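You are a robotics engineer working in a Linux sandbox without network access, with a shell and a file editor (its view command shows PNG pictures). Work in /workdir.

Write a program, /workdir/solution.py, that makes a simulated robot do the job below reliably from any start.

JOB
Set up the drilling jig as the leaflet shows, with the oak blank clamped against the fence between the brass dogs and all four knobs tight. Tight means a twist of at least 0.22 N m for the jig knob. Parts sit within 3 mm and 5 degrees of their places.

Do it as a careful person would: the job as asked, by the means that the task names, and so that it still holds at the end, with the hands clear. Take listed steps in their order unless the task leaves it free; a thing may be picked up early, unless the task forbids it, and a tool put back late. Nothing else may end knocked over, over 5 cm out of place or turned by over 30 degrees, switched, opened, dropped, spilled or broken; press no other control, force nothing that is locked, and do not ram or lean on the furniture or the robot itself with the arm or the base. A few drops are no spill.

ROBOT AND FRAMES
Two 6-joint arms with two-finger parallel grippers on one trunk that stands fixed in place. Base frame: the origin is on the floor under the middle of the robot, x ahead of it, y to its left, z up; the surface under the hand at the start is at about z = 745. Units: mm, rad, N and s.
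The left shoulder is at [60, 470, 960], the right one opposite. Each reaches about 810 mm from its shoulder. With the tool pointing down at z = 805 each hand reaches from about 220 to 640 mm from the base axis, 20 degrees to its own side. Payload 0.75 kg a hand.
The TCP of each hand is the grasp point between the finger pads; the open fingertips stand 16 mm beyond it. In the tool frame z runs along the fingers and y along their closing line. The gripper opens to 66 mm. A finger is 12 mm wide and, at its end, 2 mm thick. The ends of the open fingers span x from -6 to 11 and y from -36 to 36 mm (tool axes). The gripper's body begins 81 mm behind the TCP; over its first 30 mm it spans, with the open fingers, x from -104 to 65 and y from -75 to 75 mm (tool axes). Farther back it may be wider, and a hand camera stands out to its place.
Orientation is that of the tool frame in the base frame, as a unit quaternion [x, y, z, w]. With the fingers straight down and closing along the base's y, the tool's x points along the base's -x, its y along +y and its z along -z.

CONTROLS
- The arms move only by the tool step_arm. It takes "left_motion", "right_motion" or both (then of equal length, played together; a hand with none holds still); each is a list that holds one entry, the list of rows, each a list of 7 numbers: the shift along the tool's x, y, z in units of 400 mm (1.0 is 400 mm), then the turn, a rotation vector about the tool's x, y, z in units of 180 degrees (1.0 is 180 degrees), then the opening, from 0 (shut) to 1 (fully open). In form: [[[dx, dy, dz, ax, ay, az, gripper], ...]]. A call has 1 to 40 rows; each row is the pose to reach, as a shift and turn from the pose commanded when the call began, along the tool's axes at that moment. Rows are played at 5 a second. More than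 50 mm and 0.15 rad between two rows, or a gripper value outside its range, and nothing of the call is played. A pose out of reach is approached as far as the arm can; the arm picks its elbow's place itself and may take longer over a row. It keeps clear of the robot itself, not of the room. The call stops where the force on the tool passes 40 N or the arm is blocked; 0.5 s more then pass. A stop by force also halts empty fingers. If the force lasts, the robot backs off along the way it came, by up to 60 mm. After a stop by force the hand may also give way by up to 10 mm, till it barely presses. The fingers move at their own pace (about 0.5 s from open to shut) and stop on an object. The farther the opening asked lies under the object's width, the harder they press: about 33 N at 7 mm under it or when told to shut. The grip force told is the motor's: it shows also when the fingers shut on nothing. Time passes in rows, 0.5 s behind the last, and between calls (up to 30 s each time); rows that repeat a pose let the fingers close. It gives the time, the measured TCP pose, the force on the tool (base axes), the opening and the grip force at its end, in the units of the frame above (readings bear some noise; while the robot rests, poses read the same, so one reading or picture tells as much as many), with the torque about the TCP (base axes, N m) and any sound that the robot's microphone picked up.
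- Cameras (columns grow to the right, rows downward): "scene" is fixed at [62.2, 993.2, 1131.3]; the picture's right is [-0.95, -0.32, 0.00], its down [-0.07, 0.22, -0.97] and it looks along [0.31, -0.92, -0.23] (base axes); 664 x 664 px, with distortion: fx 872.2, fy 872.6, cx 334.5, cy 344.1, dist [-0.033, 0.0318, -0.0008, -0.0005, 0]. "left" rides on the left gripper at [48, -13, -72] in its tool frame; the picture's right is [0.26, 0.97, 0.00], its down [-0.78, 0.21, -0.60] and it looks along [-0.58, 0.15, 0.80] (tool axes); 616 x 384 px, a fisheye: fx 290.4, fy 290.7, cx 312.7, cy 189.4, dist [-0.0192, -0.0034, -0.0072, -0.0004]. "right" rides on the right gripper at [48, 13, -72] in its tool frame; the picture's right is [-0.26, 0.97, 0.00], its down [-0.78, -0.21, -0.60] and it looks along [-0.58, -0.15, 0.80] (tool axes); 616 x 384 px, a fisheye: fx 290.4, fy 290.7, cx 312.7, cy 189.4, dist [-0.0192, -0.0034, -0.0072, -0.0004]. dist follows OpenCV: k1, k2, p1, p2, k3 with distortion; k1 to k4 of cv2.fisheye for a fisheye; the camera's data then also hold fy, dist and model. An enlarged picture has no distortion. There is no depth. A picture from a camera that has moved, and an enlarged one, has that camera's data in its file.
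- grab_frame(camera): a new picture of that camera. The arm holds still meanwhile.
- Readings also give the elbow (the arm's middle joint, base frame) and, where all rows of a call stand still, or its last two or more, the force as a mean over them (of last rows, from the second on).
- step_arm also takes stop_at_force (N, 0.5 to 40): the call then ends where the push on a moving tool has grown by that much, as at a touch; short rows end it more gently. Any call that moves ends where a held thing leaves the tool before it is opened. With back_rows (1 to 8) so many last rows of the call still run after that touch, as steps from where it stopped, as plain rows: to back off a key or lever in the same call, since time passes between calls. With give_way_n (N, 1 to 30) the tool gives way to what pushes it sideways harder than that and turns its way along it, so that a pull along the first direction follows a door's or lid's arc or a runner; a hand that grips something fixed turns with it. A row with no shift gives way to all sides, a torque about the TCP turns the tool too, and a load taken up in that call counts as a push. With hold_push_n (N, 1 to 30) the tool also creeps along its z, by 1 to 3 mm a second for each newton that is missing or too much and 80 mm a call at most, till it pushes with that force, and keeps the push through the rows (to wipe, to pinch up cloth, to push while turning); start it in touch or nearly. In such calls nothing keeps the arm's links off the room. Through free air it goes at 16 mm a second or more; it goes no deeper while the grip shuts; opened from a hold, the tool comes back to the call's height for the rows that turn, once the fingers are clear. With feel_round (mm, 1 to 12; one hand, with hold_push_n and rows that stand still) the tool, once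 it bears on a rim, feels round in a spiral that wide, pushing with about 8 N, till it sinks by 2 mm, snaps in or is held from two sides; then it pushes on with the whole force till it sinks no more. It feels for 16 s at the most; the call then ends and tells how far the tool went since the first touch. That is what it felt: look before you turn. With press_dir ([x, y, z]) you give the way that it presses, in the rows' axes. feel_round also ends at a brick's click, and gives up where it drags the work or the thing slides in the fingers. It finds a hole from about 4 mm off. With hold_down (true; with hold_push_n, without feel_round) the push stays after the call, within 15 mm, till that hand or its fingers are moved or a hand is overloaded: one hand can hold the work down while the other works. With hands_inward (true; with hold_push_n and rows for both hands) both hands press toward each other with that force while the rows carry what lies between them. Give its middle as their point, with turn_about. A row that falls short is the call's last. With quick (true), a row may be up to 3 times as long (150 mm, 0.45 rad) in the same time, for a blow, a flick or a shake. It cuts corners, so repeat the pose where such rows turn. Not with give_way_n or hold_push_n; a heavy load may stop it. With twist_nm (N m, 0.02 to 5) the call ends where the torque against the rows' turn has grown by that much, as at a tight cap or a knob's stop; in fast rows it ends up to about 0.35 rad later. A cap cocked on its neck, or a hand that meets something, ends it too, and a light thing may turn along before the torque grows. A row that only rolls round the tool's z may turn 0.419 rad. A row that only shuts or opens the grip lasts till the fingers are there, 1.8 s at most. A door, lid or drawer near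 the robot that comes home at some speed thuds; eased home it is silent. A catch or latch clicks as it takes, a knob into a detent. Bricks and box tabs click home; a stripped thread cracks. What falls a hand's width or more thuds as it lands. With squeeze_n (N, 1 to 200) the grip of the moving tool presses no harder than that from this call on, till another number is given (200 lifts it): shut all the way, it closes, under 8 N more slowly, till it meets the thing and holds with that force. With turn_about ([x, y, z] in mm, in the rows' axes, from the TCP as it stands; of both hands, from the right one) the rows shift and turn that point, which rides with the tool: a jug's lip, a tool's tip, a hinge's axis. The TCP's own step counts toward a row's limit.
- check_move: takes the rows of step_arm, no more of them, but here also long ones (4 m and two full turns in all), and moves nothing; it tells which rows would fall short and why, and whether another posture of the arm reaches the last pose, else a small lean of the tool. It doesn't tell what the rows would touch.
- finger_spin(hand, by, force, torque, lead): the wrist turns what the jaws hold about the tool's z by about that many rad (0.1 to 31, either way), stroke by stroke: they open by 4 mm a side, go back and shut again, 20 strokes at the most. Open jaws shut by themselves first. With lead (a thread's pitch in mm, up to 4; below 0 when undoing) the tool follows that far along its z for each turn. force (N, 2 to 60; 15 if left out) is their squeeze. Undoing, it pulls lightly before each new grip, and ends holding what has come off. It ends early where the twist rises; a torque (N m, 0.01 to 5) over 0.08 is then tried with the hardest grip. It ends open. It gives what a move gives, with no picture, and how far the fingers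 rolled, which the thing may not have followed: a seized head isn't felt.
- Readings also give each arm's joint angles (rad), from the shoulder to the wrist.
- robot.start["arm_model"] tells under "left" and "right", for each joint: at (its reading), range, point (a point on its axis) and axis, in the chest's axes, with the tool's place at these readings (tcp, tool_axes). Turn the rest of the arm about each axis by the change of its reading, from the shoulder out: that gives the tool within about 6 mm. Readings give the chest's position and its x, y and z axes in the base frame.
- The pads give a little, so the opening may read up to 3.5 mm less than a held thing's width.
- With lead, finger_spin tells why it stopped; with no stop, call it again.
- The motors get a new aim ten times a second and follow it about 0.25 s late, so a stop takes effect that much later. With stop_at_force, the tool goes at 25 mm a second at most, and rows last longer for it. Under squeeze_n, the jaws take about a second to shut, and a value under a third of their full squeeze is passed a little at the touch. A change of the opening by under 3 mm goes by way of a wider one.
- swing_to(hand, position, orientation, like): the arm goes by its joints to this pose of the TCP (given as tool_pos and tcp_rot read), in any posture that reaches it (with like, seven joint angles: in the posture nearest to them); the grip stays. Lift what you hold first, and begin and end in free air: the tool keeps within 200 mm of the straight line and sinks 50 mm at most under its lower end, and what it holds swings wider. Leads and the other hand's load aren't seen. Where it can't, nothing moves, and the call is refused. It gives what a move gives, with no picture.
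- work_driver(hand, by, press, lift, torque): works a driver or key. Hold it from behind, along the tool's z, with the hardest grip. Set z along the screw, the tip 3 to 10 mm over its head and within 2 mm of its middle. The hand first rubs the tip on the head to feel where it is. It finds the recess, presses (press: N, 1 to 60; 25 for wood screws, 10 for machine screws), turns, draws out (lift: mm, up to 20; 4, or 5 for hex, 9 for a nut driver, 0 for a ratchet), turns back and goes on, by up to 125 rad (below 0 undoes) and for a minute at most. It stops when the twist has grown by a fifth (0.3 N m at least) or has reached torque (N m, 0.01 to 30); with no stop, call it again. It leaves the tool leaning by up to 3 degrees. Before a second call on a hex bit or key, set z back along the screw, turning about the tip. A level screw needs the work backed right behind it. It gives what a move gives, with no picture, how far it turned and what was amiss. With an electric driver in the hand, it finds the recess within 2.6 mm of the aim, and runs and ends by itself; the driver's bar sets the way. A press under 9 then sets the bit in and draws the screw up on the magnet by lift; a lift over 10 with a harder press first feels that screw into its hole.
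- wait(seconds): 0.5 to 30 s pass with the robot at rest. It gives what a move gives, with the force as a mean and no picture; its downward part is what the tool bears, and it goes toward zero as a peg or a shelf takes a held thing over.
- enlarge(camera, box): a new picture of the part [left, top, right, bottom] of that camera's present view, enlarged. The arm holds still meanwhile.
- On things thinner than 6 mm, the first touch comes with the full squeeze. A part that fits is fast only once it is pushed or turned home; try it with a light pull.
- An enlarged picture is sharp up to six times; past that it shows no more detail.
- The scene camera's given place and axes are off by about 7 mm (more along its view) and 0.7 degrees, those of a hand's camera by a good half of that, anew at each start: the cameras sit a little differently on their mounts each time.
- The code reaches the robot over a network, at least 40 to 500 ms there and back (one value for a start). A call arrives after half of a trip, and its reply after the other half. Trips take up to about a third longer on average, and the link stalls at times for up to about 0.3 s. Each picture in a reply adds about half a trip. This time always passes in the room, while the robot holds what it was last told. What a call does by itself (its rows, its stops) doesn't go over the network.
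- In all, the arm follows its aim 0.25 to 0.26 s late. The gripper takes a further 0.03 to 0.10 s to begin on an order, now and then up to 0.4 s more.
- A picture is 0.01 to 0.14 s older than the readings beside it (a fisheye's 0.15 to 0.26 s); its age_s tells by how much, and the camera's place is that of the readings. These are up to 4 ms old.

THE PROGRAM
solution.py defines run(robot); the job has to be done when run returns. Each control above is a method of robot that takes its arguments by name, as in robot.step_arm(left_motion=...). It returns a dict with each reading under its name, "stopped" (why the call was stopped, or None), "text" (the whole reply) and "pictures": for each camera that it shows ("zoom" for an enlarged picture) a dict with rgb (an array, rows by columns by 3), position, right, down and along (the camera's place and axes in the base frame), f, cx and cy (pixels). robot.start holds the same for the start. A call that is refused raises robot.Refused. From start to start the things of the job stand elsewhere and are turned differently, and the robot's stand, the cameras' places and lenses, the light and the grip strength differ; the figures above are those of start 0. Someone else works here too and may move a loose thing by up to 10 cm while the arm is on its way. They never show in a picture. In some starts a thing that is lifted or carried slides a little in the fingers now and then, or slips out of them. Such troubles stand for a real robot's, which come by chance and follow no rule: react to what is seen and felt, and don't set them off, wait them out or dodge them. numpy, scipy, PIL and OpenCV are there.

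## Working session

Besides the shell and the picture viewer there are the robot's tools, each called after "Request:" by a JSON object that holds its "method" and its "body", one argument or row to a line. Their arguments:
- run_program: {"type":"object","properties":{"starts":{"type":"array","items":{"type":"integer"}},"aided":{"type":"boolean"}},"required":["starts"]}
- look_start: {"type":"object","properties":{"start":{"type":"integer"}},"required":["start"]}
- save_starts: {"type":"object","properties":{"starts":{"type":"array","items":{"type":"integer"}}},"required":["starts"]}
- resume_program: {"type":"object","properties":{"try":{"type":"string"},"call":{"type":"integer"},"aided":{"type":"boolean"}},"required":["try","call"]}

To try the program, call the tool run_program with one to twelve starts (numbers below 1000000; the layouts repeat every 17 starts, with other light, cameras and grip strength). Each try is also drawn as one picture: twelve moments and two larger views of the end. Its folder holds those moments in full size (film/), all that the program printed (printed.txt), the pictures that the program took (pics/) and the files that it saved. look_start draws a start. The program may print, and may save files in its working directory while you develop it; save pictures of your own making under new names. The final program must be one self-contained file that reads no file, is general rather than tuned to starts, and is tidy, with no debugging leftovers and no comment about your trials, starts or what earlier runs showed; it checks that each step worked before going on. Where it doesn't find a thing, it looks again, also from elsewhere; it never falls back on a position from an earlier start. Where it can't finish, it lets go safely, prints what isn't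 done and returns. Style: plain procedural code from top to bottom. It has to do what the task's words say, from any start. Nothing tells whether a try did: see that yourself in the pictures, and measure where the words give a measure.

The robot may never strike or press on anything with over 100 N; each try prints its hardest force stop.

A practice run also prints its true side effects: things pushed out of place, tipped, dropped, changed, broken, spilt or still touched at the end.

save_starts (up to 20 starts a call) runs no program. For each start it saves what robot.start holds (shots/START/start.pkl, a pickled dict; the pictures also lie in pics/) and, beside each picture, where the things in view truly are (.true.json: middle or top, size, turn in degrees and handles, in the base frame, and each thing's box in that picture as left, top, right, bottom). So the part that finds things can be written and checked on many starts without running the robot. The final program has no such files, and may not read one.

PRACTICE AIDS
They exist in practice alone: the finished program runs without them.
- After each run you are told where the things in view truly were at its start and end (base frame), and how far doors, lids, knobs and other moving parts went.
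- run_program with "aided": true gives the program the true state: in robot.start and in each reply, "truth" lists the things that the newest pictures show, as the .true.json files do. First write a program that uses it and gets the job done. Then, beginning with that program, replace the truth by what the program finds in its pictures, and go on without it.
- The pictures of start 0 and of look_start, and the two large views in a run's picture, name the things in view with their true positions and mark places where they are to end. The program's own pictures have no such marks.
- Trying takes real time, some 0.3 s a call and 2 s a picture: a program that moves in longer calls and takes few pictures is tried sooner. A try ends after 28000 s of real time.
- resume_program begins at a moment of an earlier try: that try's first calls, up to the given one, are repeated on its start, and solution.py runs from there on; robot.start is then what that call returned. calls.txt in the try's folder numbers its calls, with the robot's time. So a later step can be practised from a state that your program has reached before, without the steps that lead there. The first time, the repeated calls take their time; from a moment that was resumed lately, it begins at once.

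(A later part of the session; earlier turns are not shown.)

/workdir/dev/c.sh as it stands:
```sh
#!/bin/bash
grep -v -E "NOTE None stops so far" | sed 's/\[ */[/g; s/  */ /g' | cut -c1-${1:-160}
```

Request:
{"method": "run_program", "body": {
  "starts": [46,47,48,49,50,51,52,53,54,55,56,57],
  "aided": true
}}

```text
start 46: the program ran to its end; ended at 1273 s after 595 calls; force stops 3, the hardest at 47 N; side effects: none; picture: runs/030_start46/film.png
truly, at the start (base frame, mm): drilling jig plate middle [470.0, -170.0, 796.0], turned -90.0 degrees; square insert middle [411.0, 34.0, 765.0], turned -6.0 degrees; cherry fence middle [320.0, -170.0, 774.0], turned -90.0 degrees; oak blank middle [535.0, -450.0, 765.0], turned -90.0 degrees; brass dog middle [535.0, 40.0, 776.0], turned -90.0 degrees; blue heel post middle [241.0, 178.0, 767.0], turned -178.0 degrees; red clamp arm middle [460.0, -430.0, 763.0], turned 0.0 degrees; brass dog middle [535.0, 100.0, 776.0], turned -90.0 degrees; blue heel post middle [439.0, 186.0, 778.0], turned -67.0 degrees; red clamp arm middle [404.0, -430.0, 763.0], turned 0.0 degrees; wide washer middle [358.0, 40.0, 765.0], turned -90.0 degrees; wide washer middle [358.0, -380.0, 765.0], turned -90.0 degrees; wide washer middle [302.0, 40.0, 765.0], turned -90.0 degrees; wide washer middle [302.0, -380.0, 765.0], turned -90.0 degrees; jig knob middle [315.0, 110.0, 767.0], turned -90.0 degrees; jig knob middle [315.0, -450.0, 767.0], turned -90.0 degrees
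truly, at the end (base frame, mm): drilling jig plate middle [369.0, -385.0, 809.0], turned -134.0 degrees; square insert middle [391.0, -405.0, 791.0], turned 47.0 degrees; cherry fence middle [419.0, -433.0, 819.0], turned -134.0 degrees; oak blank middle [535.0, -479.0, 765.0], turned -87.0 degrees; brass dog middle [535.0, 40.0, 776.0], turned -90.0 degrees; blue heel post middle [241.0, 178.0, 767.0], turned -178.0 degrees; red clamp arm middle [460.0, -430.0, 763.0], turned 0.0 degrees; brass dog middle [318.0, 7.0, 776.0], turned -108.0 degrees; blue heel post middle [439.0, 186.0, 778.0], turned -67.0 degrees; wide washer middle [501.0, -346.0, 841.0], turned -89.0 degrees; wide washer middle [336.0, -519.0, 835.0], turned -142.0 degrees; wide washer middle [302.0, 40.0, 765.0], turned -90.0 degrees; jig knob middle [501.0, -347.0, 861.0], turned 156.0 degrees; jig knob middle [408.0, -513.0, 771.0], turned -81.0 degrees; jig knob middle [353.0, 176.0, 767.0], turned -139.0 degrees; jig knob middle [335.0, -520.0, 855.0], turned -89.0 degrees
  set down [320.7   9.3 754. ] [ 0.6 -1.9 -2.3 -0.4  0.2 -0.3]
fails [5, 6, 7] calls 595 real 1707

start 47: the program ran to its end; ended at 1705 s after 839 calls; force stops 0; side effects: none; picture: runs/030_start47/film.png
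truly, at the start (base frame, mm): drilling jig plate middle [453.0, -41.0, 796.0], turned -88.0 degrees; square insert middle [450.0, 150.0, 765.0], turned -90.0 degrees; cherry fence middle [320.0, -70.0, 774.0], turned -90.0 degrees; oak blank middle [535.0, -350.0, 765.0], turned -90.0 degrees; brass dog middle [554.0, 153.0, 776.0], turned 42.0 degrees; blue heel post middle [267.0, 268.0, 778.0], turned -17.0 degrees; red clamp arm middle [460.0, -330.0, 763.0], turned 0.0 degrees; brass dog middle [535.0, 200.0, 776.0], turned -90.0 degrees; blue heel post middle [552.0, 308.0, 778.0], turned 14.0 degrees; red clamp arm middle [404.0, -330.0, 763.0], turned 0.0 degrees; wide washer middle [358.0, 140.0, 765.0], turned -90.0 degrees; wide washer middle [358.0, -280.0, 765.0], turned -90.0 degrees; wide washer middle [302.0, 140.0, 765.0], turned -90.0 degrees; wide washer middle [302.0, -280.0, 765.0], turned -90.0 degrees; jig knob middle [315.0, 210.0, 767.0], turned -90.0 degrees; jig knob middle [315.0, -350.0, 767.0], turned -90.0 degrees
truly, at the end (base frame, mm): drilling jig plate middle [452.0, -41.0, 796.0], turned -88.0 degrees; square insert middle [481.0, -40.0, 777.0], turned 92.0 degrees; cherry fence middle [523.0, -38.0, 804.0], turned -88.0 degrees; oak blank middle [484.0, -39.0, 795.0], turned -88.0 degrees; brass dog middle [485.0, -130.0, 788.0], turned -13.0 degrees; blue heel post middle [381.0, 11.0, 790.0], turned 0.0 degrees; red clamp arm middle [429.0, 14.0, 811.0], turned -87.0 degrees; brass dog middle [480.0, 51.0, 788.0], turned -37.0 degrees; blue heel post middle [384.0, -99.0, 790.0], turned -48.0 degrees; red clamp arm middle [432.0, -96.0, 811.0], turned -87.0 degrees; wide washer middle [428.0, 14.0, 819.0], turned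 -109.0 degrees; wide washer middle [527.0, -159.0, 823.0], turned 11.0 degrees; wide washer middle [519.0, 81.0, 823.0], turned 160.0 degrees; wide washer middle [432.0, -96.0, 819.0], turned -66.0 degrees; jig knob middle [429.0, 13.0, 839.0], turned -128.0 degrees; jig knob middle [527.0, -159.0, 843.0], turned -113.0 degrees
The jig is set up.
fails [] calls 839 real 1826

start 48: the program ran to its end; ended at 1584 s after 779 calls; force stops 0; side effects: none; picture: runs/030_start48/film.png
truly, at the start (base frame, mm): drilling jig plate middle [520.0, -220.0, 796.0], turned -90.0 degrees; square insert middle [520.0, 6.0, 765.0], turned -10.0 degrees; cherry fence middle [370.0, -220.0, 774.0], turned -90.0 degrees; oak blank middle [585.0, -500.0, 765.0], turned -90.0 degrees; brass dog middle [585.0, -10.0, 776.0], turned -90.0 degrees; blue heel post middle [428.0, 44.0, 778.0], turned -79.0 degrees; red clamp arm middle [484.0, -628.0, 762.0], turned 12.0 degrees; brass dog middle [601.0, 49.0, 776.0], turned -95.0 degrees; blue heel post middle [286.0, -70.0, 767.0], turned 40.0 degrees; red clamp arm middle [384.0, -648.0, 752.0], turned -106.0 degrees; wide washer middle [408.0, -10.0, 765.0], turned -90.0 degrees; wide washer middle [408.0, -430.0, 765.0], turned -90.0 degrees; wide washer middle [352.0, -10.0, 765.0], turned -90.0 degrees; wide washer middle [352.0, -430.0, 765.0], turned -90.0 degrees; jig knob middle [365.0, 60.0, 767.0], turned -90.0 degrees; jig knob middle [365.0, -500.0, 767.0], turned -90.0 degrees
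truly, at the end (base frame, mm): drilling jig plate middle [512.0, -208.0, 796.0], turned -89.0 degrees; square insert middle [540.0, -206.0, 778.0], turned -88.0 degrees; cherry fence middle [582.0, -206.0, 805.0], turned -89.0 degrees; oak blank middle [543.0, -206.0, 796.0], turned -89.0 degrees; brass dog middle [543.0, -297.0, 788.0], turned 179.0 degrees; red clamp arm middle [488.0, -153.0, 812.0], turned -89.0 degrees; brass dog middle [539.0, -116.0, 789.0], turned -152.0 degrees; red clamp arm middle [491.0, -263.0, 812.0], turned -89.0 degrees; wide washer middle [536.0, -56.0, 757.0], turned 93.0 degrees; wide washer middle [584.0, -325.0, 823.0], turned 130.0 degrees; wide washer middle [578.0, -86.0, 825.0], turned -79.0 degrees; wide washer middle [356.0, -52.0, 757.0], turned -69.0 degrees; jig knob middle [579.0, -86.0, 844.0], turned -160.0 degrees; jig knob middle [585.0, -326.0, 843.0], turned -114.0 degrees; jig knob middle [346.0, 147.0, 767.0], turned -2.0 degrees; jig knob middle [385.0, -572.0, 767.0], turned -90.0 degrees
Stopped at the left clamp knob: dev abort. Not done: left clamp knob, right clamp knob.
fails [13, 14, 15] calls 779 real 1769

start 49: the program ran to its end; ended at 1236 s after 598 calls; force stops 0; side effects: none; picture: runs/030_start49/film.png
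truly, at the start (base frame, mm): drilling jig plate middle [520.0, -120.0, 796.0], turned -90.0 degrees; square insert middle [306.0, 24.0, 765.0], turned -75.0 degrees; cherry fence middle [370.0, -120.0, 774.0], turned -90.0 degrees; oak blank middle [585.0, -400.0, 765.0], turned -90.0 degrees; brass dog middle [585.0, 90.0, 776.0], turned -90.0 degrees; blue heel post middle [276.0, 103.0, 753.0], turned -89.0 degrees; red clamp arm middle [638.0, -450.0, 763.0], turned -179.0 degrees; brass dog middle [585.0, 150.0, 776.0], turned -90.0 degrees; blue heel post middle [531.0, 243.0, 778.0], turned 147.0 degrees; red clamp arm middle [494.0, -477.0, 763.0], turned -20.0 degrees; wide washer middle [408.0, 90.0, 765.0], turned -90.0 degrees; wide washer middle [408.0, -330.0, 765.0], turned -90.0 degrees; wide washer middle [352.0, 90.0, 765.0], turned -90.0 degrees; wide washer middle [352.0, -330.0, 765.0], turned -90.0 degrees; jig knob middle [365.0, 160.0, 767.0], turned -90.0 degrees; jig knob middle [365.0, -400.0, 767.0], turned -90.0 degrees
truly, at the end (base frame, mm): drilling jig plate middle [519.0, -119.0, 796.0], turned -89.0 degrees; square insert middle [548.0, -119.0, 777.0], turned -89.0 degrees; cherry fence middle [399.0, -89.0, 770.0], turned -90.0 degrees; oak blank middle [585.0, -400.0, 765.0], turned -90.0 degrees; brass dog middle [585.0, 90.0, 776.0], turned -90.0 degrees; blue heel post middle [276.0, 103.0, 753.0], turned -89.0 degrees; red clamp arm middle [638.0, -450.0, 763.0], turned -179.0 degrees; brass dog middle [585.0, 150.0, 776.0], turned -90.0 degrees; blue heel post middle [531.0, 243.0, 778.0], turned 147.0 degrees; red clamp arm middle [494.0, -477.0, 763.0], turned -20.0 degrees; wide washer middle [589.0, 1.0,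 791.0], turned 155.0 degrees; wide washer middle [591.0, -238.0, 787.0], turned -84.0 degrees; jig knob middle [365.0, 160.0, 767.0], turned -90.0 degrees; jig knob middle [365.0, -400.0, 767.0], turned -90.0 degrees; jig knob middle [385.0, 232.0, 767.0], turned -90.0 degrees; jig knob middle [385.0, -472.0, 767.0], turned -90.0 degrees
Stopped at the right fence washer: dev abort. Not done: right fence washer, left fence knob, right fence knob, left brass dog, right brass dog, oak blank, left heel post, right heel post, left clamp arm, right clamp arm, left clamp washer, right clamp washer, left clamp knob, right clamp knob.
fails

start 50: the program ran to its end; ended at 1629 s after 901 calls; force stops 0; side effects: none; picture: runs/030_start50/film.png
truly, at the start (base frame, mm): drilling jig plate middle [520.0, -70.0, 796.0], turned -90.0 degrees; square insert middle [307.0, 27.0, 765.0], turned -166.0 degrees; cherry fence middle [370.0, -70.0, 774.0], turned -90.0 degrees; oak blank middle [568.0, -334.0, 765.0], turned 53.0 degrees; brass dog middle [585.0, 140.0, 776.0], turned -90.0 degrees; blue heel post middle [528.0, 119.0, 778.0], turned -45.0 degrees; red clamp arm middle [315.0, -325.0, 763.0], turned 180.0 degrees; brass dog middle [585.0, 200.0, 776.0], turned -90.0 degrees; blue heel post middle [563.0, 263.0, 778.0], turned -138.0 degrees; red clamp arm middle [454.0, -330.0, 763.0], turned 0.0 degrees; wide washer middle [408.0, 140.0, 765.0], turned -90.0 degrees; wide washer middle [408.0, -280.0, 765.0], turned -90.0 degrees; wide washer middle [352.0, 140.0, 765.0], turned -90.0 degrees; wide washer middle [352.0, -280.0, 765.0], turned -90.0 degrees; jig knob middle [365.0, 210.0, 767.0], turned -90.0 degrees; jig knob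 middle [373.0, -357.0, 767.0], turned -36.0 degrees
truly, at the end (base frame, mm): drilling jig plate middle [520.0, -70.0, 796.0], turned -90.0 degrees; square insert middle [549.0, -70.0, 777.0], turned -180.0 degrees; cherry fence middle [591.0, -71.0, 804.0], turned -90.0 degrees; oak blank middle [552.0, -69.0, 795.0], turned 90.0 degrees; brass dog middle [551.0, 21.0, 788.0], turned -83.0 degrees; blue heel post middle [450.0, -15.0, 790.0], turned -57.0 degrees; red clamp arm middle [499.0, -15.0, 811.0], turned -89.0 degrees; brass dog middle [550.0, -160.0, 788.0], turned 168.0 degrees; blue heel post middle [450.0, -125.0, 790.0], turned -79.0 degrees; red clamp arm middle [499.0, -124.0, 811.0], turned -89.0 degrees; wide washer middle [590.0, 50.0, 823.0], turned 46.0 degrees; wide washer middle [498.0, -124.0, 819.0], turned 52.0 degrees; wide washer middle [499.0, -15.0, 819.0], turned -111.0 degrees; wide washer middle [591.0, -190.0, 823.0], turned -82.0 degrees; jig knob middle [590.0, -190.0, 843.0], turned 64.0 degrees; jig knob middle [498.0, -125.0, 839.0], turned -40.0 degrees
The jig is set up.
fails [4] calls 901 real 2068

start 51: the program ran to its end; ended at 1484 s after 883 calls; force stops 0; side effects: none; picture: runs/030_start51/film.png
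truly, at the start (base frame, mm): drilling jig plate middle [470.0, -170.0, 796.0], turned -90.0 degrees; square insert middle [450.0, 50.0, 765.0], turned -90.0 degrees; cherry fence middle [320.0, -170.0, 774.0], turned -90.0 degrees; oak blank middle [535.0, -450.0, 765.0], turned -90.0 degrees; brass dog middle [535.0, 40.0, 776.0], turned -90.0 degrees; blue heel post middle [388.0, 193.0, 778.0], turned 73.0 degrees; red clamp arm middle [410.0, -458.0, 763.0], turned 90.0 degrees; brass dog middle [535.0, 100.0, 776.0], turned -90.0 degrees; blue heel post middle [528.0, 165.0, 778.0], turned 71.0 degrees; red clamp arm middle [367.0, -590.0, 752.0], turned -90.0 degrees; wide washer middle [358.0, 40.0, 765.0], turned -90.0 degrees; wide washer middle [358.0, -380.0, 765.0], turned -90.0 degrees; wide washer middle [302.0, 40.0, 765.0], turned -90.0 degrees; wide washer middle [302.0, -380.0, 765.0], turned -90.0 degrees; jig knob middle [315.0, 110.0, 767.0], turned -90.0 degrees; jig knob middle [315.0, -450.0, 767.0], turned -90.0 degrees
truly, at the end (base frame, mm): drilling jig plate middle [469.0, -170.0, 796.0], turned -90.0 degrees; cherry fence middle [540.0, -170.0, 804.0], turned -90.0 degrees; oak blank middle [501.0, -169.0, 795.0], turned -90.0 degrees; red clamp arm middle [447.0, -116.0, 811.0], turned -90.0 degrees; brass dog middle [499.0, -79.0, 788.0], turned -162.0 degrees; blue heel post middle [399.0, -115.0, 790.0], turned 37.0 degrees; red clamp arm middle [448.0, -226.0, 811.0], turned -90.0 degrees; wide washer middle [540.0, -50.0, 823.0], turned -67.0 degrees; wide washer middle [447.0, -115.0, 819.0], turned -53.0 degrees; wide washer middle [540.0, -290.0, 823.0], turned -90.0 degrees; jig knob middle [539.0, -50.0, 843.0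], turned -160.0 degrees; jig knob middle [540.0, -290.0, 843.0], turned -10.0 degrees; jig knob middle [447.0, -115.0, 839.0], turned 80.0 degrees; jig knob middle [448.0, -225.0, 839.0], turned 125.0 degrees; drilling jig kit board middle [420.0, -170.0, 754.0], turned -90.0 degrees
The jig is set up.
fails [] calls 883 real 1801

start 52: the program ran to its end; ended at 1486 s after 773 calls; force stops 0; side effects: none; picture: runs/030_start52/film.png
truly, at the start (base frame, mm): drilling jig plate middle [520.0, -220.0, 796.0], turned -90.0 degrees; square insert middle [500.0, 0.0, 765.0], turned -90.0 degrees; cherry fence middle [370.0, -220.0, 774.0], turned -90.0 degrees; oak blank middle [600.0, -509.0, 765.0], turned -72.0 degrees; brass dog middle [600.0, -26.0, 776.0], turned -128.0 degrees; blue heel post middle [571.0, 168.0, 778.0], turned -19.0 degrees; red clamp arm middle [510.0, -480.0, 763.0], turned 0.0 degrees; brass dog middle [581.0, 37.0, 776.0], turned -123.0 degrees; blue heel post middle [606.0, 121.0, 778.0], turned -33.0 degrees; red clamp arm middle [454.0, -480.0, 763.0], turned 0.0 degrees; wide washer middle [408.0, -10.0, 765.0], turned -90.0 degrees; wide washer middle [408.0, -430.0, 765.0], turned -90.0 degrees; wide washer middle [352.0, -10.0, 765.0], turned -90.0 degrees; wide washer middle [352.0, -430.0, 765.0], turned -90.0 degrees; jig knob middle [376.0, 59.0, 767.0], turned -86.0 degrees; jig knob middle [365.0, -500.0, 767.0], turned -90.0 degrees
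truly, at the end (base frame, mm): drilling jig plate middle [520.0, -220.0, 796.0], turned -90.0 degrees; square insert middle [549.0, -220.0, 777.0], turned -90.0 degrees; cherry fence middle [590.0, -220.0, 804.0], turned -90.0 degrees; oak blank middle [551.0, -218.0, 795.0], turned 90.0 degrees; brass dog middle [549.0, -129.0, 788.0], turned -10.0 degrees; blue heel post middle [450.0, -165.0, 790.0], turned -80.0 degrees; red clamp arm middle [498.0, -274.0, 811.0], turned -90.0 degrees; brass dog middle [550.0, -310.0, 788.0], turned 149.0 degrees; blue heel post middle [450.0, -275.0, 790.0], turned -95.0 degrees; red clamp arm middle [497.0, -165.0, 811.0], turned -90.0 degrees; wide washer middle [426.0, 10.0, 757.0], turned 49.0 degrees; wide washer middle [591.0, -340.0, 823.0], turned -77.0 degrees; wide washer middle [590.0, -100.0, 823.0], turned 128.0 degrees; wide washer middle [497.0, -165.0, 819.0], turned -39.0 degrees; jig knob middle [589.0, -100.0, 843.0], turned -100.0 degrees; jig knob middle [590.0, -340.0, 843.0], turned -69.0 degrees
The jig is set up.
fails [14] calls 773 real 1716

start 53: the program ran to its end; ended at 1498 s after 859 calls; force stops 0; side effects: none; picture: runs/030_start53/film.png
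truly, at the start (base frame, mm): drilling jig plate middle [470.0, -120.0, 796.0], turned -90.0 degrees; square insert middle [463.0, 84.0, 765.0], turned -178.0 degrees; cherry fence middle [320.0, -120.0, 774.0], turned -90.0 degrees; oak blank middle [535.0, -400.0, 765.0], turned -90.0 degrees; brass dog middle [535.0, 73.0, 776.0], turned 150.0 degrees; blue heel post middle [575.0, 135.0, 778.0], turned 145.0 degrees; red clamp arm middle [460.0, -380.0, 763.0], turned 0.0 degrees; brass dog middle [515.0, 161.0, 776.0], turned -80.0 degrees; blue heel post middle [353.0, 303.0, 767.0], turned -13.0 degrees; red clamp arm middle [404.0, -380.0, 763.0], turned 0.0 degrees; wide washer middle [358.0, 90.0, 765.0], turned -90.0 degrees; wide washer middle [358.0, -330.0, 765.0], turned -90.0 degrees; wide washer middle [302.0, 90.0, 765.0], turned -90.0 degrees; wide washer middle [302.0, -330.0, 765.0], turned -90.0 degrees; jig knob middle [315.0, 160.0, 767.0], turned -90.0 degrees; jig knob middle [307.0, -382.0, 767.0], turned -39.0 degrees
truly, at the end (base frame, mm): drilling jig plate middle [469.0, -120.0, 796.0], turned -90.0 degrees; square insert middle [498.0, -120.0, 777.0], turned 0.0 degrees; cherry fence middle [540.0, -119.0, 804.0], turned -90.0 degrees; oak blank middle [500.0, -118.0, 795.0], turned -90.0 degrees; brass dog middle [500.0, -210.0, 788.0], turned 43.0 degrees; blue heel post middle [399.0, -65.0, 790.0], turned 138.0 degrees; red clamp arm middle [447.0, -175.0, 811.0], turned -90.0 degrees; brass dog middle [499.0, -29.0, 788.0], turned -137.0 degrees; blue heel post middle [399.0, -175.0, 790.0], turned -81.0 degrees; red clamp arm middle [447.0, -65.0, 811.0], turned -91.0 degrees; wide washer middle [540.0, 1.0, 823.0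], turned -7.0 degrees; wide washer middle [539.0, -239.0, 823.0], turned -145.0 degrees; wide washer middle [447.0, -65.0, 819.0], turned -65.0 degrees; wide washer middle [447.0, -175.0, 819.0], turned -110.0 degrees; jig knob middle [539.0, 1.0, 843.0], turned -160.0 degrees; jig knob middle [540.0, -239.0, 843.0], turned -114.0 degrees
The jig is set up.
fails [] calls 859 real 1870

start 54: the program ran to its end; ended at 1213 s after 703 calls; force stops 0; side effects: none; picture: runs/030_start54/film.png
truly, at the start (base frame, mm): drilling jig plate middle [470.0, -170.0, 796.0], turned -90.0 degrees; square insert middle [437.0, 27.0, 765.0], turned -88.0 degrees; cherry fence middle [320.0, -170.0, 774.0], turned -90.0 degrees; oak blank middle [535.0, -450.0, 765.0], turned -90.0 degrees; brass dog middle [535.0, 40.0, 776.0], turned -90.0 degrees; blue heel post middle [528.0, 168.0, 778.0], turned -110.0 degrees; red clamp arm middle [385.0, -593.0, 759.0], turned 64.0 degrees; brass dog middle [535.0, 100.0, 776.0], turned -90.0 degrees; blue heel post middle [226.0, 6.0, 753.0], turned -85.0 degrees; red clamp arm middle [636.0, -443.0, 758.0], turned 103.0 degrees; wide washer middle [358.0, 40.0, 765.0], turned -90.0 degrees; wide washer middle [358.0, -380.0, 765.0], turned -90.0 degrees; wide washer middle [302.0, 40.0, 765.0], turned -90.0 degrees; wide washer middle [302.0, -380.0, 765.0], turned -90.0 degrees; jig knob middle [315.0, 110.0, 767.0], turned -90.0 degrees; jig knob middle [315.0, -450.0, 767.0], turned -90.0 degrees
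truly, at the end (base frame, mm): drilling jig plate middle [470.0, -170.0, 796.0], turned -90.0 degrees; square insert middle [499.0, -170.0, 777.0], turned -180.0 degrees; cherry fence middle [540.0, -171.0, 804.0], turned -90.0 degrees; oak blank middle [501.0, -169.0, 795.0], turned -90.0 degrees; brass dog middle [500.0, -260.0, 788.0], turned 180.0 degrees; blue heel post middle [400.0, -115.0, 790.0], turned -141.0 degrees; red clamp arm middle [448.0, -115.0, 811.0], turned -90.0 degrees; brass dog middle [500.0, -79.0, 788.0], turned 145.0 degrees; blue heel post middle [354.0, -231.0, 776.0], turned 80.0 degrees; red clamp arm middle [448.0, -225.0, 808.0], turned -90.0 degrees; wide washer middle [541.0, -50.0, 823.0], turned -68.0 degrees; wide washer middle [540.0, -290.0, 823.0], turned -99.0 degrees; wide washer middle [448.0, -116.0, 819.0], turned -76.0 degrees; wide washer middle [447.0, -225.0, 816.0], turned -80.0 degrees; jig knob middle [540.0, -50.0, 843.0], turned -159.0 degrees; jig knob middle [540.0, -290.0, 843.0], turned -115.0 degrees
The jig is set up.
fails [10] calls 703 real 1580

start 55: the program ran to its end; ended at 1725 s after 842 calls; force stops 0; side effects: none; picture: runs/030_start55/film.png
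truly, at the start (base frame, mm): drilling jig plate middle [520.0, -70.0, 796.0], turned -90.0 degrees; square insert middle [484.0, 150.0, 765.0], turned 22.0 degrees; cherry fence middle [370.0, -70.0, 774.0], turned -90.0 degrees; oak blank middle [585.0, -350.0, 765.0], turned -90.0 degrees; brass dog middle [585.0, 140.0, 776.0], turned -90.0 degrees; blue heel post middle [429.0, 264.0, 778.0], turned -99.0 degrees; red clamp arm middle [660.0, -403.0, 757.0], turned 9.0 degrees; brass dog middle [585.0, 200.0, 776.0], turned -90.0 degrees; blue heel post middle [287.0, 40.0, 767.0], turned -150.0 degrees; red clamp arm middle [412.0, -494.0, 752.0], turned -81.0 degrees; wide washer middle [408.0, 140.0, 765.0], turned -90.0 degrees; wide washer middle [408.0, -280.0, 765.0], turned -90.0 degrees; wide washer middle [352.0, 140.0, 765.0], turned -90.0 degrees; wide washer middle [352.0, -280.0, 765.0], turned -90.0 degrees; jig knob middle [365.0, 210.0, 767.0], turned -90.0 degrees; jig knob middle [365.0, -350.0, 767.0], turned -90.0 degrees
truly, at the end (base frame, mm): drilling jig plate middle [520.0, -70.0, 796.0], turned -90.0 degrees; square insert middle [549.0, -70.0, 777.0], turned 90.0 degrees; cherry fence middle [591.0, -70.0, 804.0], turned -91.0 degrees; oak blank middle [552.0, -69.0, 795.0], turned -91.0 degrees; brass dog middle [550.0, 20.0, 788.0], turned -78.0 degrees; blue heel post middle [450.0, -125.0, 790.0], turned -49.0 degrees; red clamp arm middle [498.0, -126.0, 811.0], turned -92.0 degrees; brass dog middle [549.0, -160.0, 788.0], turned 169.0 degrees; blue heel post middle [450.0, -15.0, 790.0], turned -166.0 degrees; red clamp arm middle [499.0, -15.0, 811.0], turned -91.0 degrees; wide washer middle [592.0, 49.0, 823.0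], turned 44.0 degrees; wide washer middle [498.0, -125.0, 819.0], turned -82.0 degrees; wide washer middle [498.0, -15.0, 819.0], turned -129.0 degrees; wide washer middle [590.0, -191.0, 823.0], turned -127.0 degrees; jig knob middle [591.0, 49.0, 843.0], turned 110.0 degrees; jig knob middle [589.0, -191.0, 843.0], turned -115.0 degrees
The jig is set up.
fails [] calls 842 real 2022

start 56: the program ran to its end; ended at 2548 s after 1175 calls; force stops 0; side effects: none; picture: runs/030_start56/film.png
truly, at the start (base frame, mm): drilling jig plate middle [470.0, -70.0, 796.0], turned -90.0 degrees; square insert middle [448.0, 133.0, 765.0], turned -84.0 degrees; cherry fence middle [320.0, -70.0, 774.0], turned -90.0 degrees; oak blank middle [535.0, -350.0, 765.0], turned -90.0 degrees; brass dog middle [535.0, 140.0, 776.0], turned -90.0 degrees; blue heel post middle [384.0, 328.0, 778.0], turned -39.0 degrees; red clamp arm middle [460.0, -330.0, 763.0], turned 0.0 degrees; brass dog middle [535.0, 200.0, 776.0], turned -90.0 degrees; blue heel post middle [585.0, 183.0, 778.0], turned 73.0 degrees; red clamp arm middle [392.0, -411.0, 763.0], turned 179.0 degrees; wide washer middle [358.0, 140.0, 765.0], turned -90.0 degrees; wide washer middle [358.0, -280.0, 765.0], turned -90.0 degrees; wide washer middle [302.0, 140.0, 765.0], turned -90.0 degrees; wide washer middle [302.0, -280.0, 765.0], turned -90.0 degrees; jig knob middle [299.0, 205.0, 767.0], turned -40.0 degrees; jig knob middle [315.0, -350.0, 767.0], turned -90.0 degrees
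truly, at the end (base frame, mm): drilling jig plate middle [466.0, -73.0, 796.0], turned -88.0 degrees; square insert middle [494.0, -72.0, 777.0], turned -177.0 degrees; cherry fence middle [536.0, -71.0, 804.0], turned -88.0 degrees; oak blank middle [497.0, -71.0, 795.0], turned -88.0 degrees; brass dog middle [492.0, 18.0, 788.0], turned -56.0 degrees; blue heel post middle [398.0, -131.0, 790.0], turned 60.0 degrees; red clamp arm middle [426.0, -269.0, 768.0], turned -77.0 degrees; brass dog middle [500.0, -162.0, 788.0], turned -1.0 degrees; blue heel post middle [394.0, -21.0, 790.0], turned 98.0 degrees; red clamp arm middle [393.0, -410.0, 763.0], turned 179.0 degrees; wide washer middle [532.0, 50.0, 823.0], turned -66.0 degrees; wide washer middle [540.0, -190.0, 823.0], turned -79.0 degrees; wide washer middle [442.0, -20.0, 787.0], turned -77.0 degrees; wide washer middle [307.0, -276.0, 765.0], turned -98.0 degrees; jig knob middle [531.0, 49.0, 843.0], turned 67.0 degrees; jig knob middle [541.0, -191.0, 843.0], turned -173.0 degrees
  set down [ 307.  -280.5  763.1] [ 3.8  3.1  0.5  0.4 -0.  -0.2]
fails [11, 12, 13] calls 1175 real 3424

start 57: the program ran to its end; ended at 1675 s after 920 calls; force stops 0; side effects: none; picture: runs/030_start57/film.png
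truly, at the start (base frame, mm): drilling jig plate middle [520.0, -170.0, 796.0], turned -90.0 degrees; square insert middle [529.0, 34.0, 765.0], turned 75.0 degrees; cherry fence middle [370.0, -170.0, 774.0], turned -90.0 degrees; oak blank middle [585.0, -450.0, 765.0], turned -90.0 degrees; brass dog middle [602.0, 53.0, 776.0], turned -179.0 degrees; blue heel post middle [480.0, 171.0, 778.0], turned 140.0 degrees; red clamp arm middle [501.0, -589.0, 760.0], turned -124.0 degrees; brass dog middle [585.0, 100.0, 776.0], turned -90.0 degrees; blue heel post middle [586.0, 200.0, 778.0], turned 114.0 degrees; red clamp arm middle [483.0, -474.0, 763.0], turned -42.0 degrees; wide washer middle [408.0, 40.0, 765.0], turned -90.0 degrees; wide washer middle [408.0, -380.0, 765.0], turned -90.0 degrees; wide washer middle [352.0, 40.0, 765.0], turned -90.0 degrees; wide washer middle [352.0, -380.0, 765.0], turned -90.0 degrees; jig knob middle [365.0, 110.0, 767.0], turned -90.0 degrees; jig knob middle [365.0, -450.0, 767.0], turned -90.0 degrees
truly, at the end (base frame, mm): drilling jig plate middle [520.0, -170.0, 796.0], turned -90.0 degrees; cherry fence middle [591.0, -171.0, 804.0], turned -90.0 degrees; oak blank middle [552.0, -169.0, 795.0], turned -90.0 degrees; brass dog middle [550.0, -260.0, 788.0], turned 90.0 degrees; blue heel post middle [450.0, -225.0, 790.0], turned 82.0 degrees; red clamp arm middle [499.0, -224.0, 811.0], turned -90.0 degrees; brass dog middle [550.0, -79.0, 788.0], turned -159.0 degrees; blue heel post middle [450.0, -115.0, 790.0], turned 78.0 degrees; red clamp arm middle [499.0, -116.0, 811.0], turned -90.0 degrees; wide washer middle [591.0, -50.0, 823.0], turned -73.0 degrees; wide washer middle [590.0, -290.0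, 823.0], turned -98.0 degrees; wide washer middle [498.0, -116.0, 819.0], turned -65.0 degrees; wide washer middle [497.0, -225.0, 819.0], turned -127.0 degrees; jig knob middle [590.0, -50.0, 843.0], turned -160.0 degrees; jig knob middle [590.0, -290.0, 843.0], turned -115.0 degrees; jig knob middle [498.0, -225.0, 839.0], turned -175.0 degrees
The jig is set up.
fails [] calls 920 real 2112
```

```bash
cd /workdir; cat > dev/show.sh <<'EOF'
#!/bin/bash
# run step tail head : the main lines of a failed step
awk -v k="$2" '/^STEP FAILED/{ if ($3==k) {printf "%s", buf; print; exit} buf=""; next} {buf=buf $0 "\n"}' /workdir/runs/$1/out.txt | grep -E "^(==|pick|nudge|LOOKED|DROPPED|STEP|  found|  pushed|  home|  set down|  miss|  not in|  pressed|# .*STOPPED|  turned|  pulled)" | tail -$3 | head -${4:-99} | /workdir/dev/c.sh ${5:-130}; echo
EOF
chmod +x dev/show.sh; grep -n -E "STOPPED|DROPPED|^==|STEP FAILED" runs/030_start46/out.txt | dev/c.sh 130 | head -24
```

```text
20:== insert [29. 0. 12.] right cost 1.8 call 58 102.4
23:DROPPED insert [502.3 -171.3 812. ] in plate [32.2 0.6 56. ]
58:== insert [29. 0. 12.] right cost 4.0 staged call 143 270.6
63:== insert [29. 0. 12.] right cost 1.2 call 156 289.4
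77:== fence [70. 0. 30.] right cost 0.3 call 187 341.9
93:== washer [70. 120. 66.] right cost 2.7 call 215 386.4
96:DROPPED washer [461.4 -7.7 830. ] in plate [-9.5 162.8 74. ]
99:== washer [70. 120. 66.] right cost 9.0 call 236 428.0
108:== washer [70. -120. 66.] right cost 1.0 call 256 464.2
118:== knob [70. 120. 68.] right cost 1.7 call 275 496.2
128:== knob [70. -120. 68.] right cost 0.2 call 296 529.5
131:DROPPED knob [465.3 -376.9 827.1] in plate [-4.7 -205.9 71.1]
138:== knob [70. -120. 68.] right cost 12.6 staged call 370 693.7
146:== knob [70. -120. 68.] right cost 14.0 staged call 436 875.5
154:== knob [70. -120. 68.] right cost 0.1 call 502 1062.2
161:STEP FAILED 5 knob Budget()
162:# 519 STOPPED stopped in row 16 (right hand): the force on the tool passed its limit at 40 N (the readings are from after the 
165:# 522 STOPPED stopped in row 9 (right hand): the force on the tool passed its limit at 47 N (the readings are from after the s
166:# 524 STOPPED stopped in row 12 (right hand): the force on the tool passed its limit at 43 N (the readings are from after the 
168:== dog [30. 90.2 12. ] left cost 3.7 staged call 528 1135.8
173:== dog [30. 90.2 12. ] right cost 1.4 call 544 1166.7
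181:STEP FAILED 6 dog GaveUp('the plate is not to be seen')
184:== dog [30. -90.2 12. ] right cost 0.4 call 569 1220.4
192:STEP FAILED 7 dog GaveUp('the plate is not to be seen')
```

```bash
cd /workdir; dev/show.sh 030_start46 5 19 15; dev/show.sh 030_start48 13 16;  dev/show.sh 030_start48 15 8; dev/show.sh 030_start49 1 14
```

```text
 found knob [422.8 -408.3 773.9] tilt 83 score 0.52
 found knob [421.9 -409.1 777.2] tilt 90 score 0.53
 found knob [422.3 -398.2 777.5] tilt 90 score 0.50
 found knob [423.2 -399.1 773.1] tilt 82 score 0.52
 found knob [423.2 -399.1 773.1] tilt 82 score 0.52
LOOKED knob True last [423. -416.3 773.2] calls 63 214s truth [([434.0, -408.0, 774.0], 90)]
== knob [70. -120. 68.] right cost 14.0 staged call 436 875.5
pick knob right tilt 46 [423.2 -399.1 773.1] [-4.9 -4.7 0.3] match 0.32 seen 0.95 fill 0.38
 found knob [422.3 -415.3 778.4] tilt 82 score 0.43
 found knob [442.2 -417.7 777.4] tilt 90 score 0.47
 found knob [442.2 -417.7 777.4] tilt 90 score 0.47
 found knob [421.5 -415.6 776.3] tilt 90 score 0.39
 found knob [421.5 -415.6 776.3] tilt 90 score 0.39
LOOKED knob False last [423.2 -399.1 773.1] calls 63 227s truth [([434.0, -408.0, 774.0], 90)]
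== knob [70. -120. 68.] right cost 0.1 call 502 1062.2

# 604 STOPPED stopped in row 8 (right hand): the held thing left the tool; the commanded pose is now the measured one stopped in r
 found arm [398.8 -676.6 745.2] tilt 0 score 1.13
LOOKED arm True last [401.4 -640.9 918.4] calls 4 8s truth [([395.0, -675.0, 752.0], 0)]
== arm [-22. -55. 48.] right cost 0.5 call 610 1236.3
pick arm right tilt 8 [398.8 -676.6 745.2] [0.3 -0.1 -0.4] match 0.95 seen 0.93 fill 0.97
 miss [-0. 1.1 -0.7] [-0.7 1.7 -0.5] width 23.1
 home [-0.1 0.4 0. -0.7 -0.3 -0.2] match 0.96 good 78 fill 1.00
== washer [-22. 55. 62.] right cost 1.0 call 646 1299.2
pick washer right tilt 1 [356.9 -431.6 763.6] [0.7 0.1 -0.5] match 0.96 seen 1.00 fill 1.00
 miss [-2. 0.6 -0.9] [-2.5 0.7 -0.8] width 20.7
 found washer [368.5 -50.5 756.4] tilt 16 score 0.75
LOOKED washer True last [361. -44.1 771.1] calls 6 17s truth [([530.0, -57.0, 757.0], 179), ([576.0, -329.0, 823.0], 0), ([555.0, 
== washer [-22. 55. 62.] right cost 6.9 call 676 1368.5
pick washer right tilt 9 [368.5 -50.5 756.4] [-0.1 -0.2 0. ] match 0.54 seen 1.00 fill 0.99
 miss [-0.5 -1.1 1. ] [0.1 -2.9 3.3] width 23.0
STEP FAILED 13 washer GaveUp('the plate is not to be seen')

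 home [-11.8 -0.4 -1. 0.4 -0.1 3. ] match 0.69 good 61 fill 0.71
 pushed right tilt 0 by 24.9 [6.3 3.4 -1. ] [-28.5, -11.6, 12.7]
 home [-10.1 1.6 -0.9 0.6 0. 2.7] match 0.64 good 55 fill 0.67
 pushed right tilt 0 by 24.8 [8.1 2.7 0.1] [-29.8, -13.3, 14.0]
 home [-8.4 1.4 -0.6 0.4 -0.2 2.1] match 0.70 good 64 fill 0.57
 pushed right tilt 0 by 24.4 [7.9 2.5 0.3] [-28.8, -12.3, 14.4]
 home [-6.5 1.9 -1.1 0.6 0.1 1.7] match 0.71 good 64 fill 0.50
STEP FAILED 15 knob GaveUp('the blank has left its place')

DROPPED fence [382.9 -114.6 932.1] in plate [-132.5 4.4 176.1]
 found fence [348.4 -113.5 770.3] tilt 90 score 0.95
LOOKED fence True last [382.1 -115.2 972.4] calls 4 13s truth [([371.0, -115.0, 770.0], 90)]
== fence [70. 0. 30.] right cost 9.0 staged call 125 237.8
pick fence right tilt 1 [348.4 -113.5 770.3] [0.1 -0.5 -0.2] match 1.00 seen 0.66 fill 1.00
 miss [0. 0.5 0.1] [-0.2 0.6 0.1] width 35.6
 set down [369.8 -89.6 766.7] [-0.1 0.3 -0. 0.3 0.7 -0.2]
== fence [70. 0. 30.] right cost 3.5 call 141 269.7
pick fence right tilt 22 [369.7 -89.3 756. ] [-7.7 -0.3 -0.1] match 0.51 seen 0.62 fill 0.00
 found fence [377.4 -87.8 769.9] tilt 90 score 0.93
LOOKED fence True last [369.7 -89.3 756. ] calls 4 11s truth [([400.0, -89.0, 770.0], 90)]
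nudge fence inf [0. 0. 0.] 0 0
nudge fence inf [0. 0. 0.] 0 0
STEP FAILED 1 fence GaveUp('it is not to be seen, or no hand can take it to its place')
```

```bash
cd /workdir; dev/show.sh 030_start50 4 12; dev/show.sh 030_start52 14 12;  dev/show.sh 030_start54 10 12; dev/show.sh 030_start56 11 14; grep -n -B9 "STEP FAILED 13" runs/030_start48/out.txt | dev/c.sh 120
```

```text
 found knob [547.5 56.5 792.7] tilt 51 score 0.55
 found knob [547.4 56.4 792.7] tilt 51 score 0.54
 found knob [547.8 56.1 794. ] tilt 54 score 0.64
LOOKED knob True last [542.4 65.9 793.5] calls 50 151s truth [([545.0, 62.0, 801.0], 55)]
== knob [70. 120. 68.] left cost 6.5 staged call 399 754.0
pick knob left tilt 39 [547.8 56.1 794. ] [0.6 0.1 -0.2] match 0.98 seen 1.00 fill 0.62
 miss [-0.5 0.5 -0.1] [-1.3 0.8 -0.6] width 40.1
 set down [605.2 303.5 756. ] [1.3 -3.3 -0.5 -0.4 -0.6 -0.3]
== knob [70. 120. 68.] left cost 4.9 call 414 798.3
pick knob left tilt 45 [606.5 300.2 756. ] [0.3 -0.5 -0.9] match 0.88 seen 1.00 fill 0.86
 miss [-0.4 -1.7 0.6] [0.1 -1.8 0.7] width 34.8
STEP FAILED 4 knob Budget()

== washer [-22. 55. 62.] right cost 1.0 call 546 1021.3
pick washer right tilt 1 [347. -433.5 763.3] [0.3 -0.4 -0.2] match 0.96 seen 1.00 fill 0.62
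 miss [-0.5 -0.6 -0.6] [-0.9 -0.6 -0.5] width 21.0
DROPPED washer [493.4 -221.5 850.5] in plate [-25.9 5. 94.5]
 found washer [479.7 -276. 817.7] tilt 0 score 0.89
LOOKED washer True last [493.3 -222.1 884.3] calls 4 9s truth [([426.0, 10.0, 757.0], 180), ([481.0, -270.0, 819.0], 0)]
== washer [-22. 55. 62.] right cost 6.6 call 560 1047.7
pick washer right tilt 0 [479.7 -276. 817.7] [0.2 -0.2 -1. ] match 0.92 seen 1.00 fill 0.67
 miss [-1.3 -1.1 -0.8] [-0.9 2.1 1.9] width 21.3
 home [-0.3 0.4 -0.8 -0.1 -0.3 -0. ] match 0.95 good 38 fill 1.00
nudge washer inf [0. 0. 0.] 0 0
STEP FAILED 14 washer GaveUp('it is not to be seen, or no hand can take it to its place')

pick post right tilt 20 [248.9 9.4 752.6] [1.1 -0. -0.4] match 0.84 seen 0.79 fill 0.98
 miss [-0.4 -1. 0.4] [-0.4 -0.8 0.2] width 14.3
 set down [265.2 -91.1 763.9] [-0.8 0.4 -0.2 0.2 0.1 0.1]
== post [-70. -55. 12.] right cost 5.3 call 458 803.2
pick post right tilt 45 [264.4 -90.7 763.9] [1.5 0.2 -0.6] match 0.76 seen 0.94 fill 0.95
 miss [-1.6 -0.1 0.3] [-1. 0.4 0.4] width 14.7
DROPPED post [380.1 -226.7 828.2] in plate [-90.8 -57.5 72.2]
 found post [339. -219.1 764.4] tilt 90 score 0.69
LOOKED post True last [378.5 -226.8 866.4] calls 4 12s truth [([354.0, -231.0, 776.0], 49)]
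nudge post inf [0. 0. 0.] 0 0
nudge post inf [0. 0. 0.] 0 0
STEP FAILED 10 post GaveUp('it is not to be seen, or no hand can take it to its place')

== arm [-22. 55. 48.] right cost 1.2 call 486 992.4
pick arm right tilt 0 [463.5 -331.8 755.6] [0.4 0.1 0.5] match 0.98 seen 1.00 fill 1.00
 miss [-0.4 0.2 -0. ] [-0.3 0.2 -0.1] width 23.1
DROPPED arm [511. -165.4 880.8] in plate [38.2 -94.2 124.8]
 found arm [418.1 -276.7 760.2] tilt 5 score 1.02
LOOKED arm True last [510.7 -166.2 916. ] calls 4 11s truth [([415.0, -275.0, 768.0], 175)]
== arm [-22. 55. 48.] right cost 1.0 call 502 1026.2
pick arm right tilt 4 [418.1 -276.7 760.2] [0.5 0.8 0.3] match 0.88 seen 1.00 fill 1.00
 miss [0.7 -0.1 0.4] [0.6 -0.4 0.4] width 23.3
 set down [418.6 -275.9 760.4] [2.9 1.5 0.6 0.3 -0.7 0.1]
== arm [-22. 55. 48.] right cost 1.1 call 595 1250.3
pick arm right tilt 11 [421.5 -274.4 760.4] [-0.1 0.1 -0.3] match 0.91 seen 0.84 fill 0.98
 miss [-0.5 -1.1 0.9] [-0.4 -1. 0.9] width 23.1
STEP FAILED 11 arm Budget()

278-== washer [-22. 55. 62.] right cost 6.9 call 676 1368.5
279-pick washer right tilt 9 [368.5 -50.5 756.4] [-0.1 -0.2 0. ] match 0.54 seen 1.00 fill 0.99
280- miss [-0.5 -1.1 1. ] [0.1 -2.9 3.3] width 23.0
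281- regrip? 0.54 25 -> 0.82 33 [1.1 0.8 -1.2 8.6 -8.8 -0.2]
282- grip [0.6 -0.6 1.6 -0. -14.7 -0. ] match 0.82 good 33
283- plate [-1.4 1.3 -0.3 0.1 0. -0.1] match 0.21 good 24 [0.3 0.4 0.3]
284- overview [-6.6 7.4 0.6 0.1 0.2 4.3] match 0.50 good 52
285- overview [-4.2 7.6 0.1 0.1 -0. 4.9] match 0.51 good 40
286- overview [-10.2 -2.6 -0.2 0.1 -0. -1.1] match 0.31 good 26
287:STEP FAILED 13 washer GaveUp('the plate is not to be seen')
```

```bash
cd /workdir; sed -n 262,277p runs/030_start48/out.txt | dev/c.sh 230; grep -n -E "DROPPED|STOPPED" runs/030_start48/out.txt | dev/c.sh 150; awk '/^== arm .*call 502/,/call 595/' runs/030_start56/out.txt | dev/c.sh 120 | awk 'NR>3 && NR<24'
```

```text
 dab 0 aim [0. 0. 0.] poised [-1.2 -0.1 -0.2 0. 0.1] landed [-1. -0.1 -4.2 -0.2 0.2 0.2] F -0.1
 sink [0.6 -0. 0.4 0.1 -0.4 -0.2] F [-0.3, 0.0, 1.3]
 grip [0. 0.1 -0. 0.1 0.2 -0. ] match 0.94 good 73
 ends [-0.3 -0. ]
 plate [0.7 -0.1 0.1 0.1 -0.1 0.2] match 0.82 good 97 [0.2 0.1 0.1]
 home [-0.1 0.4 0. -0.7 -0.3 -0.2] match 0.96 good 78 fill 1.00
== washer [-22. 55. 62.] right cost 1.0 call 646 1299.2
pick washer right tilt 1 [356.9 -431.6 763.6] [0.7 0.1 -0.5] match 0.96 seen 1.00 fill 1.00
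 miss [-2. 0.6 -0.9] [-2.5 0.7 -0.8] width 20.7
 regrip? 0.50 20 -> 0.61 25 [-0. 0. -1.1 -3.9 4.4 -0.1]
 grip [-1. -0.5 -0.8 0.3 -0.8 -0. ] match 0.50 good 20
 plate [-0.9 -1.1 0.6 0.1 0. 0.1] match 0.76 good 104 [0.1 0.1 0.1]
 dab 0 aim [0. 0. 0.] poised [0.2 0.3 0.6 -0.3 0.1] landed [0.2 0.6 -1.9 0.7 -0.2 -0. ] F 5.7
 stirred [-1.1 1.5 -4.4 0.4 0.1 0.2] F 6.1
 found washer [368.5 -50.5 756.4] tilt 16 score 0.75
LOOKED washer True last [361. -44.1 771.1] calls 6 17s truth [([530.0, -57.0, 757.0], 179), ([576.0, -329.0, 823.0], 0), ([555.0, -90.0, 825.0], 0), ([362.0, -49.0, 757.0], 0)]
59:DROPPED washer [580. -92.9 848.2] in plate [53. 130.2 92.2]
77:DROPPED washer [565. -366.6 853. ] in plate [38.7 -144.1 97. ]
99:DROPPED knob [395.8 50. 814.9] in plate [-131.8 271.5 58.9]
116:DROPPED knob [544.2 -414.4 830. ] in plate [18.7 -191.9 74. ]
163:DROPPED blank [536.4 -221.6 872.7] in plate [10.1 1.6 116.7]
206:DROPPED post [378.2 -109.5 798.4] in plate [-148.5 112.6 42.4]
250:# 604 STOPPED stopped in row 8 (right hand): the held thing left the tool; the commanded pose is now the measured one stopped in row 8 (right hand
 grip [-0.4 0.5 -0.5 -0.1 -0.3 0.7] match 0.92 good 73
 plate [0.8 -0.9 0.2 0.2 -0.1 -0.1] match 0.97 good 74 [0.2 0.2 0.1]
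 dab 0 aim [0. 0. 0.] poised [-0.3 -0.3 -0.6 -0.3 -0.1] landed [-0.6 -0.5 -5.7 -0.8 -0. -0. ] F -0.1
 sink [-0.7 0.9 -0.6 -0.1 -0.2 0.3] F [6.0, 7.3, -2.5]
 grip [-0.2 -0.1 0.3 -0. -0.2 -0. ] match 0.92 good 73
 ends [-1.3 -0.4]
 dab 0 aim [0. 0. 0.] poised [0.1 -0.2 -0.5 -0.4 -0. ] landed [0.4 0.1 -1.1 -0.4 -0.4 0. ] F 3.6
 stirred [1.1 0.1 -1.3 -0.6 -0.3 0.3] F 3.4
 grip [0. -0. 0.3 0.2 0.3 -0.1] match 0.95 good 61
 plate [0.2 0.2 0.4 0.1 -0.2 -0.2] match 0.98 good 86 [0.2 0.2 0.1]
 dab 1 aim [0. 0. 0.] poised [0.2 -0. -0. 0. -0. ] landed [-0. 0. -1.4 -0.1 0.2 -0.1] F 2.9
 stirred [0.9 0.3 -1.7 -0.4 0.1 0.7] F 1.7
 dab 2 aim [0. 0. 1.1] poised [0.5 0.1 -0.5 0.1 -0.5] landed [1. 1.1 0.1 -0.4 0.1 0.7] F 6.8
 stirred [0.9 1.2 0.1 -0.4 0.1 -0.2] F 4.7
 grip [-0.1 -0. -0.3 0.2 -0.5 -0. ] match 0.92 good 71
 plate [-0.1 -0. 0.2 0.1 -0.2 0. ] match 0.99 good 77 [0.2 0.2 0.1]
 dab 3 aim [0. 0. -0.5] poised [0.1 0. -1. -0.1 -0.2] landed [0.1 0.4 -1.3 -1. 0.1 -0.8] F 2.4
 stirred [0.8 0.8 -1.3 -1.5 0.1 0.9] F 3.1
 dab 4 aim [0. 0. -1.2] poised [0.1 -0.3 0.1 -0.2 0.1] landed [0.4 -0.3 -1.2 0. -0.2 -1.1] F 2.1
 stirred [0.8 0.9 -1.4 0.3 -0.1 -1.7] F 4.2
```

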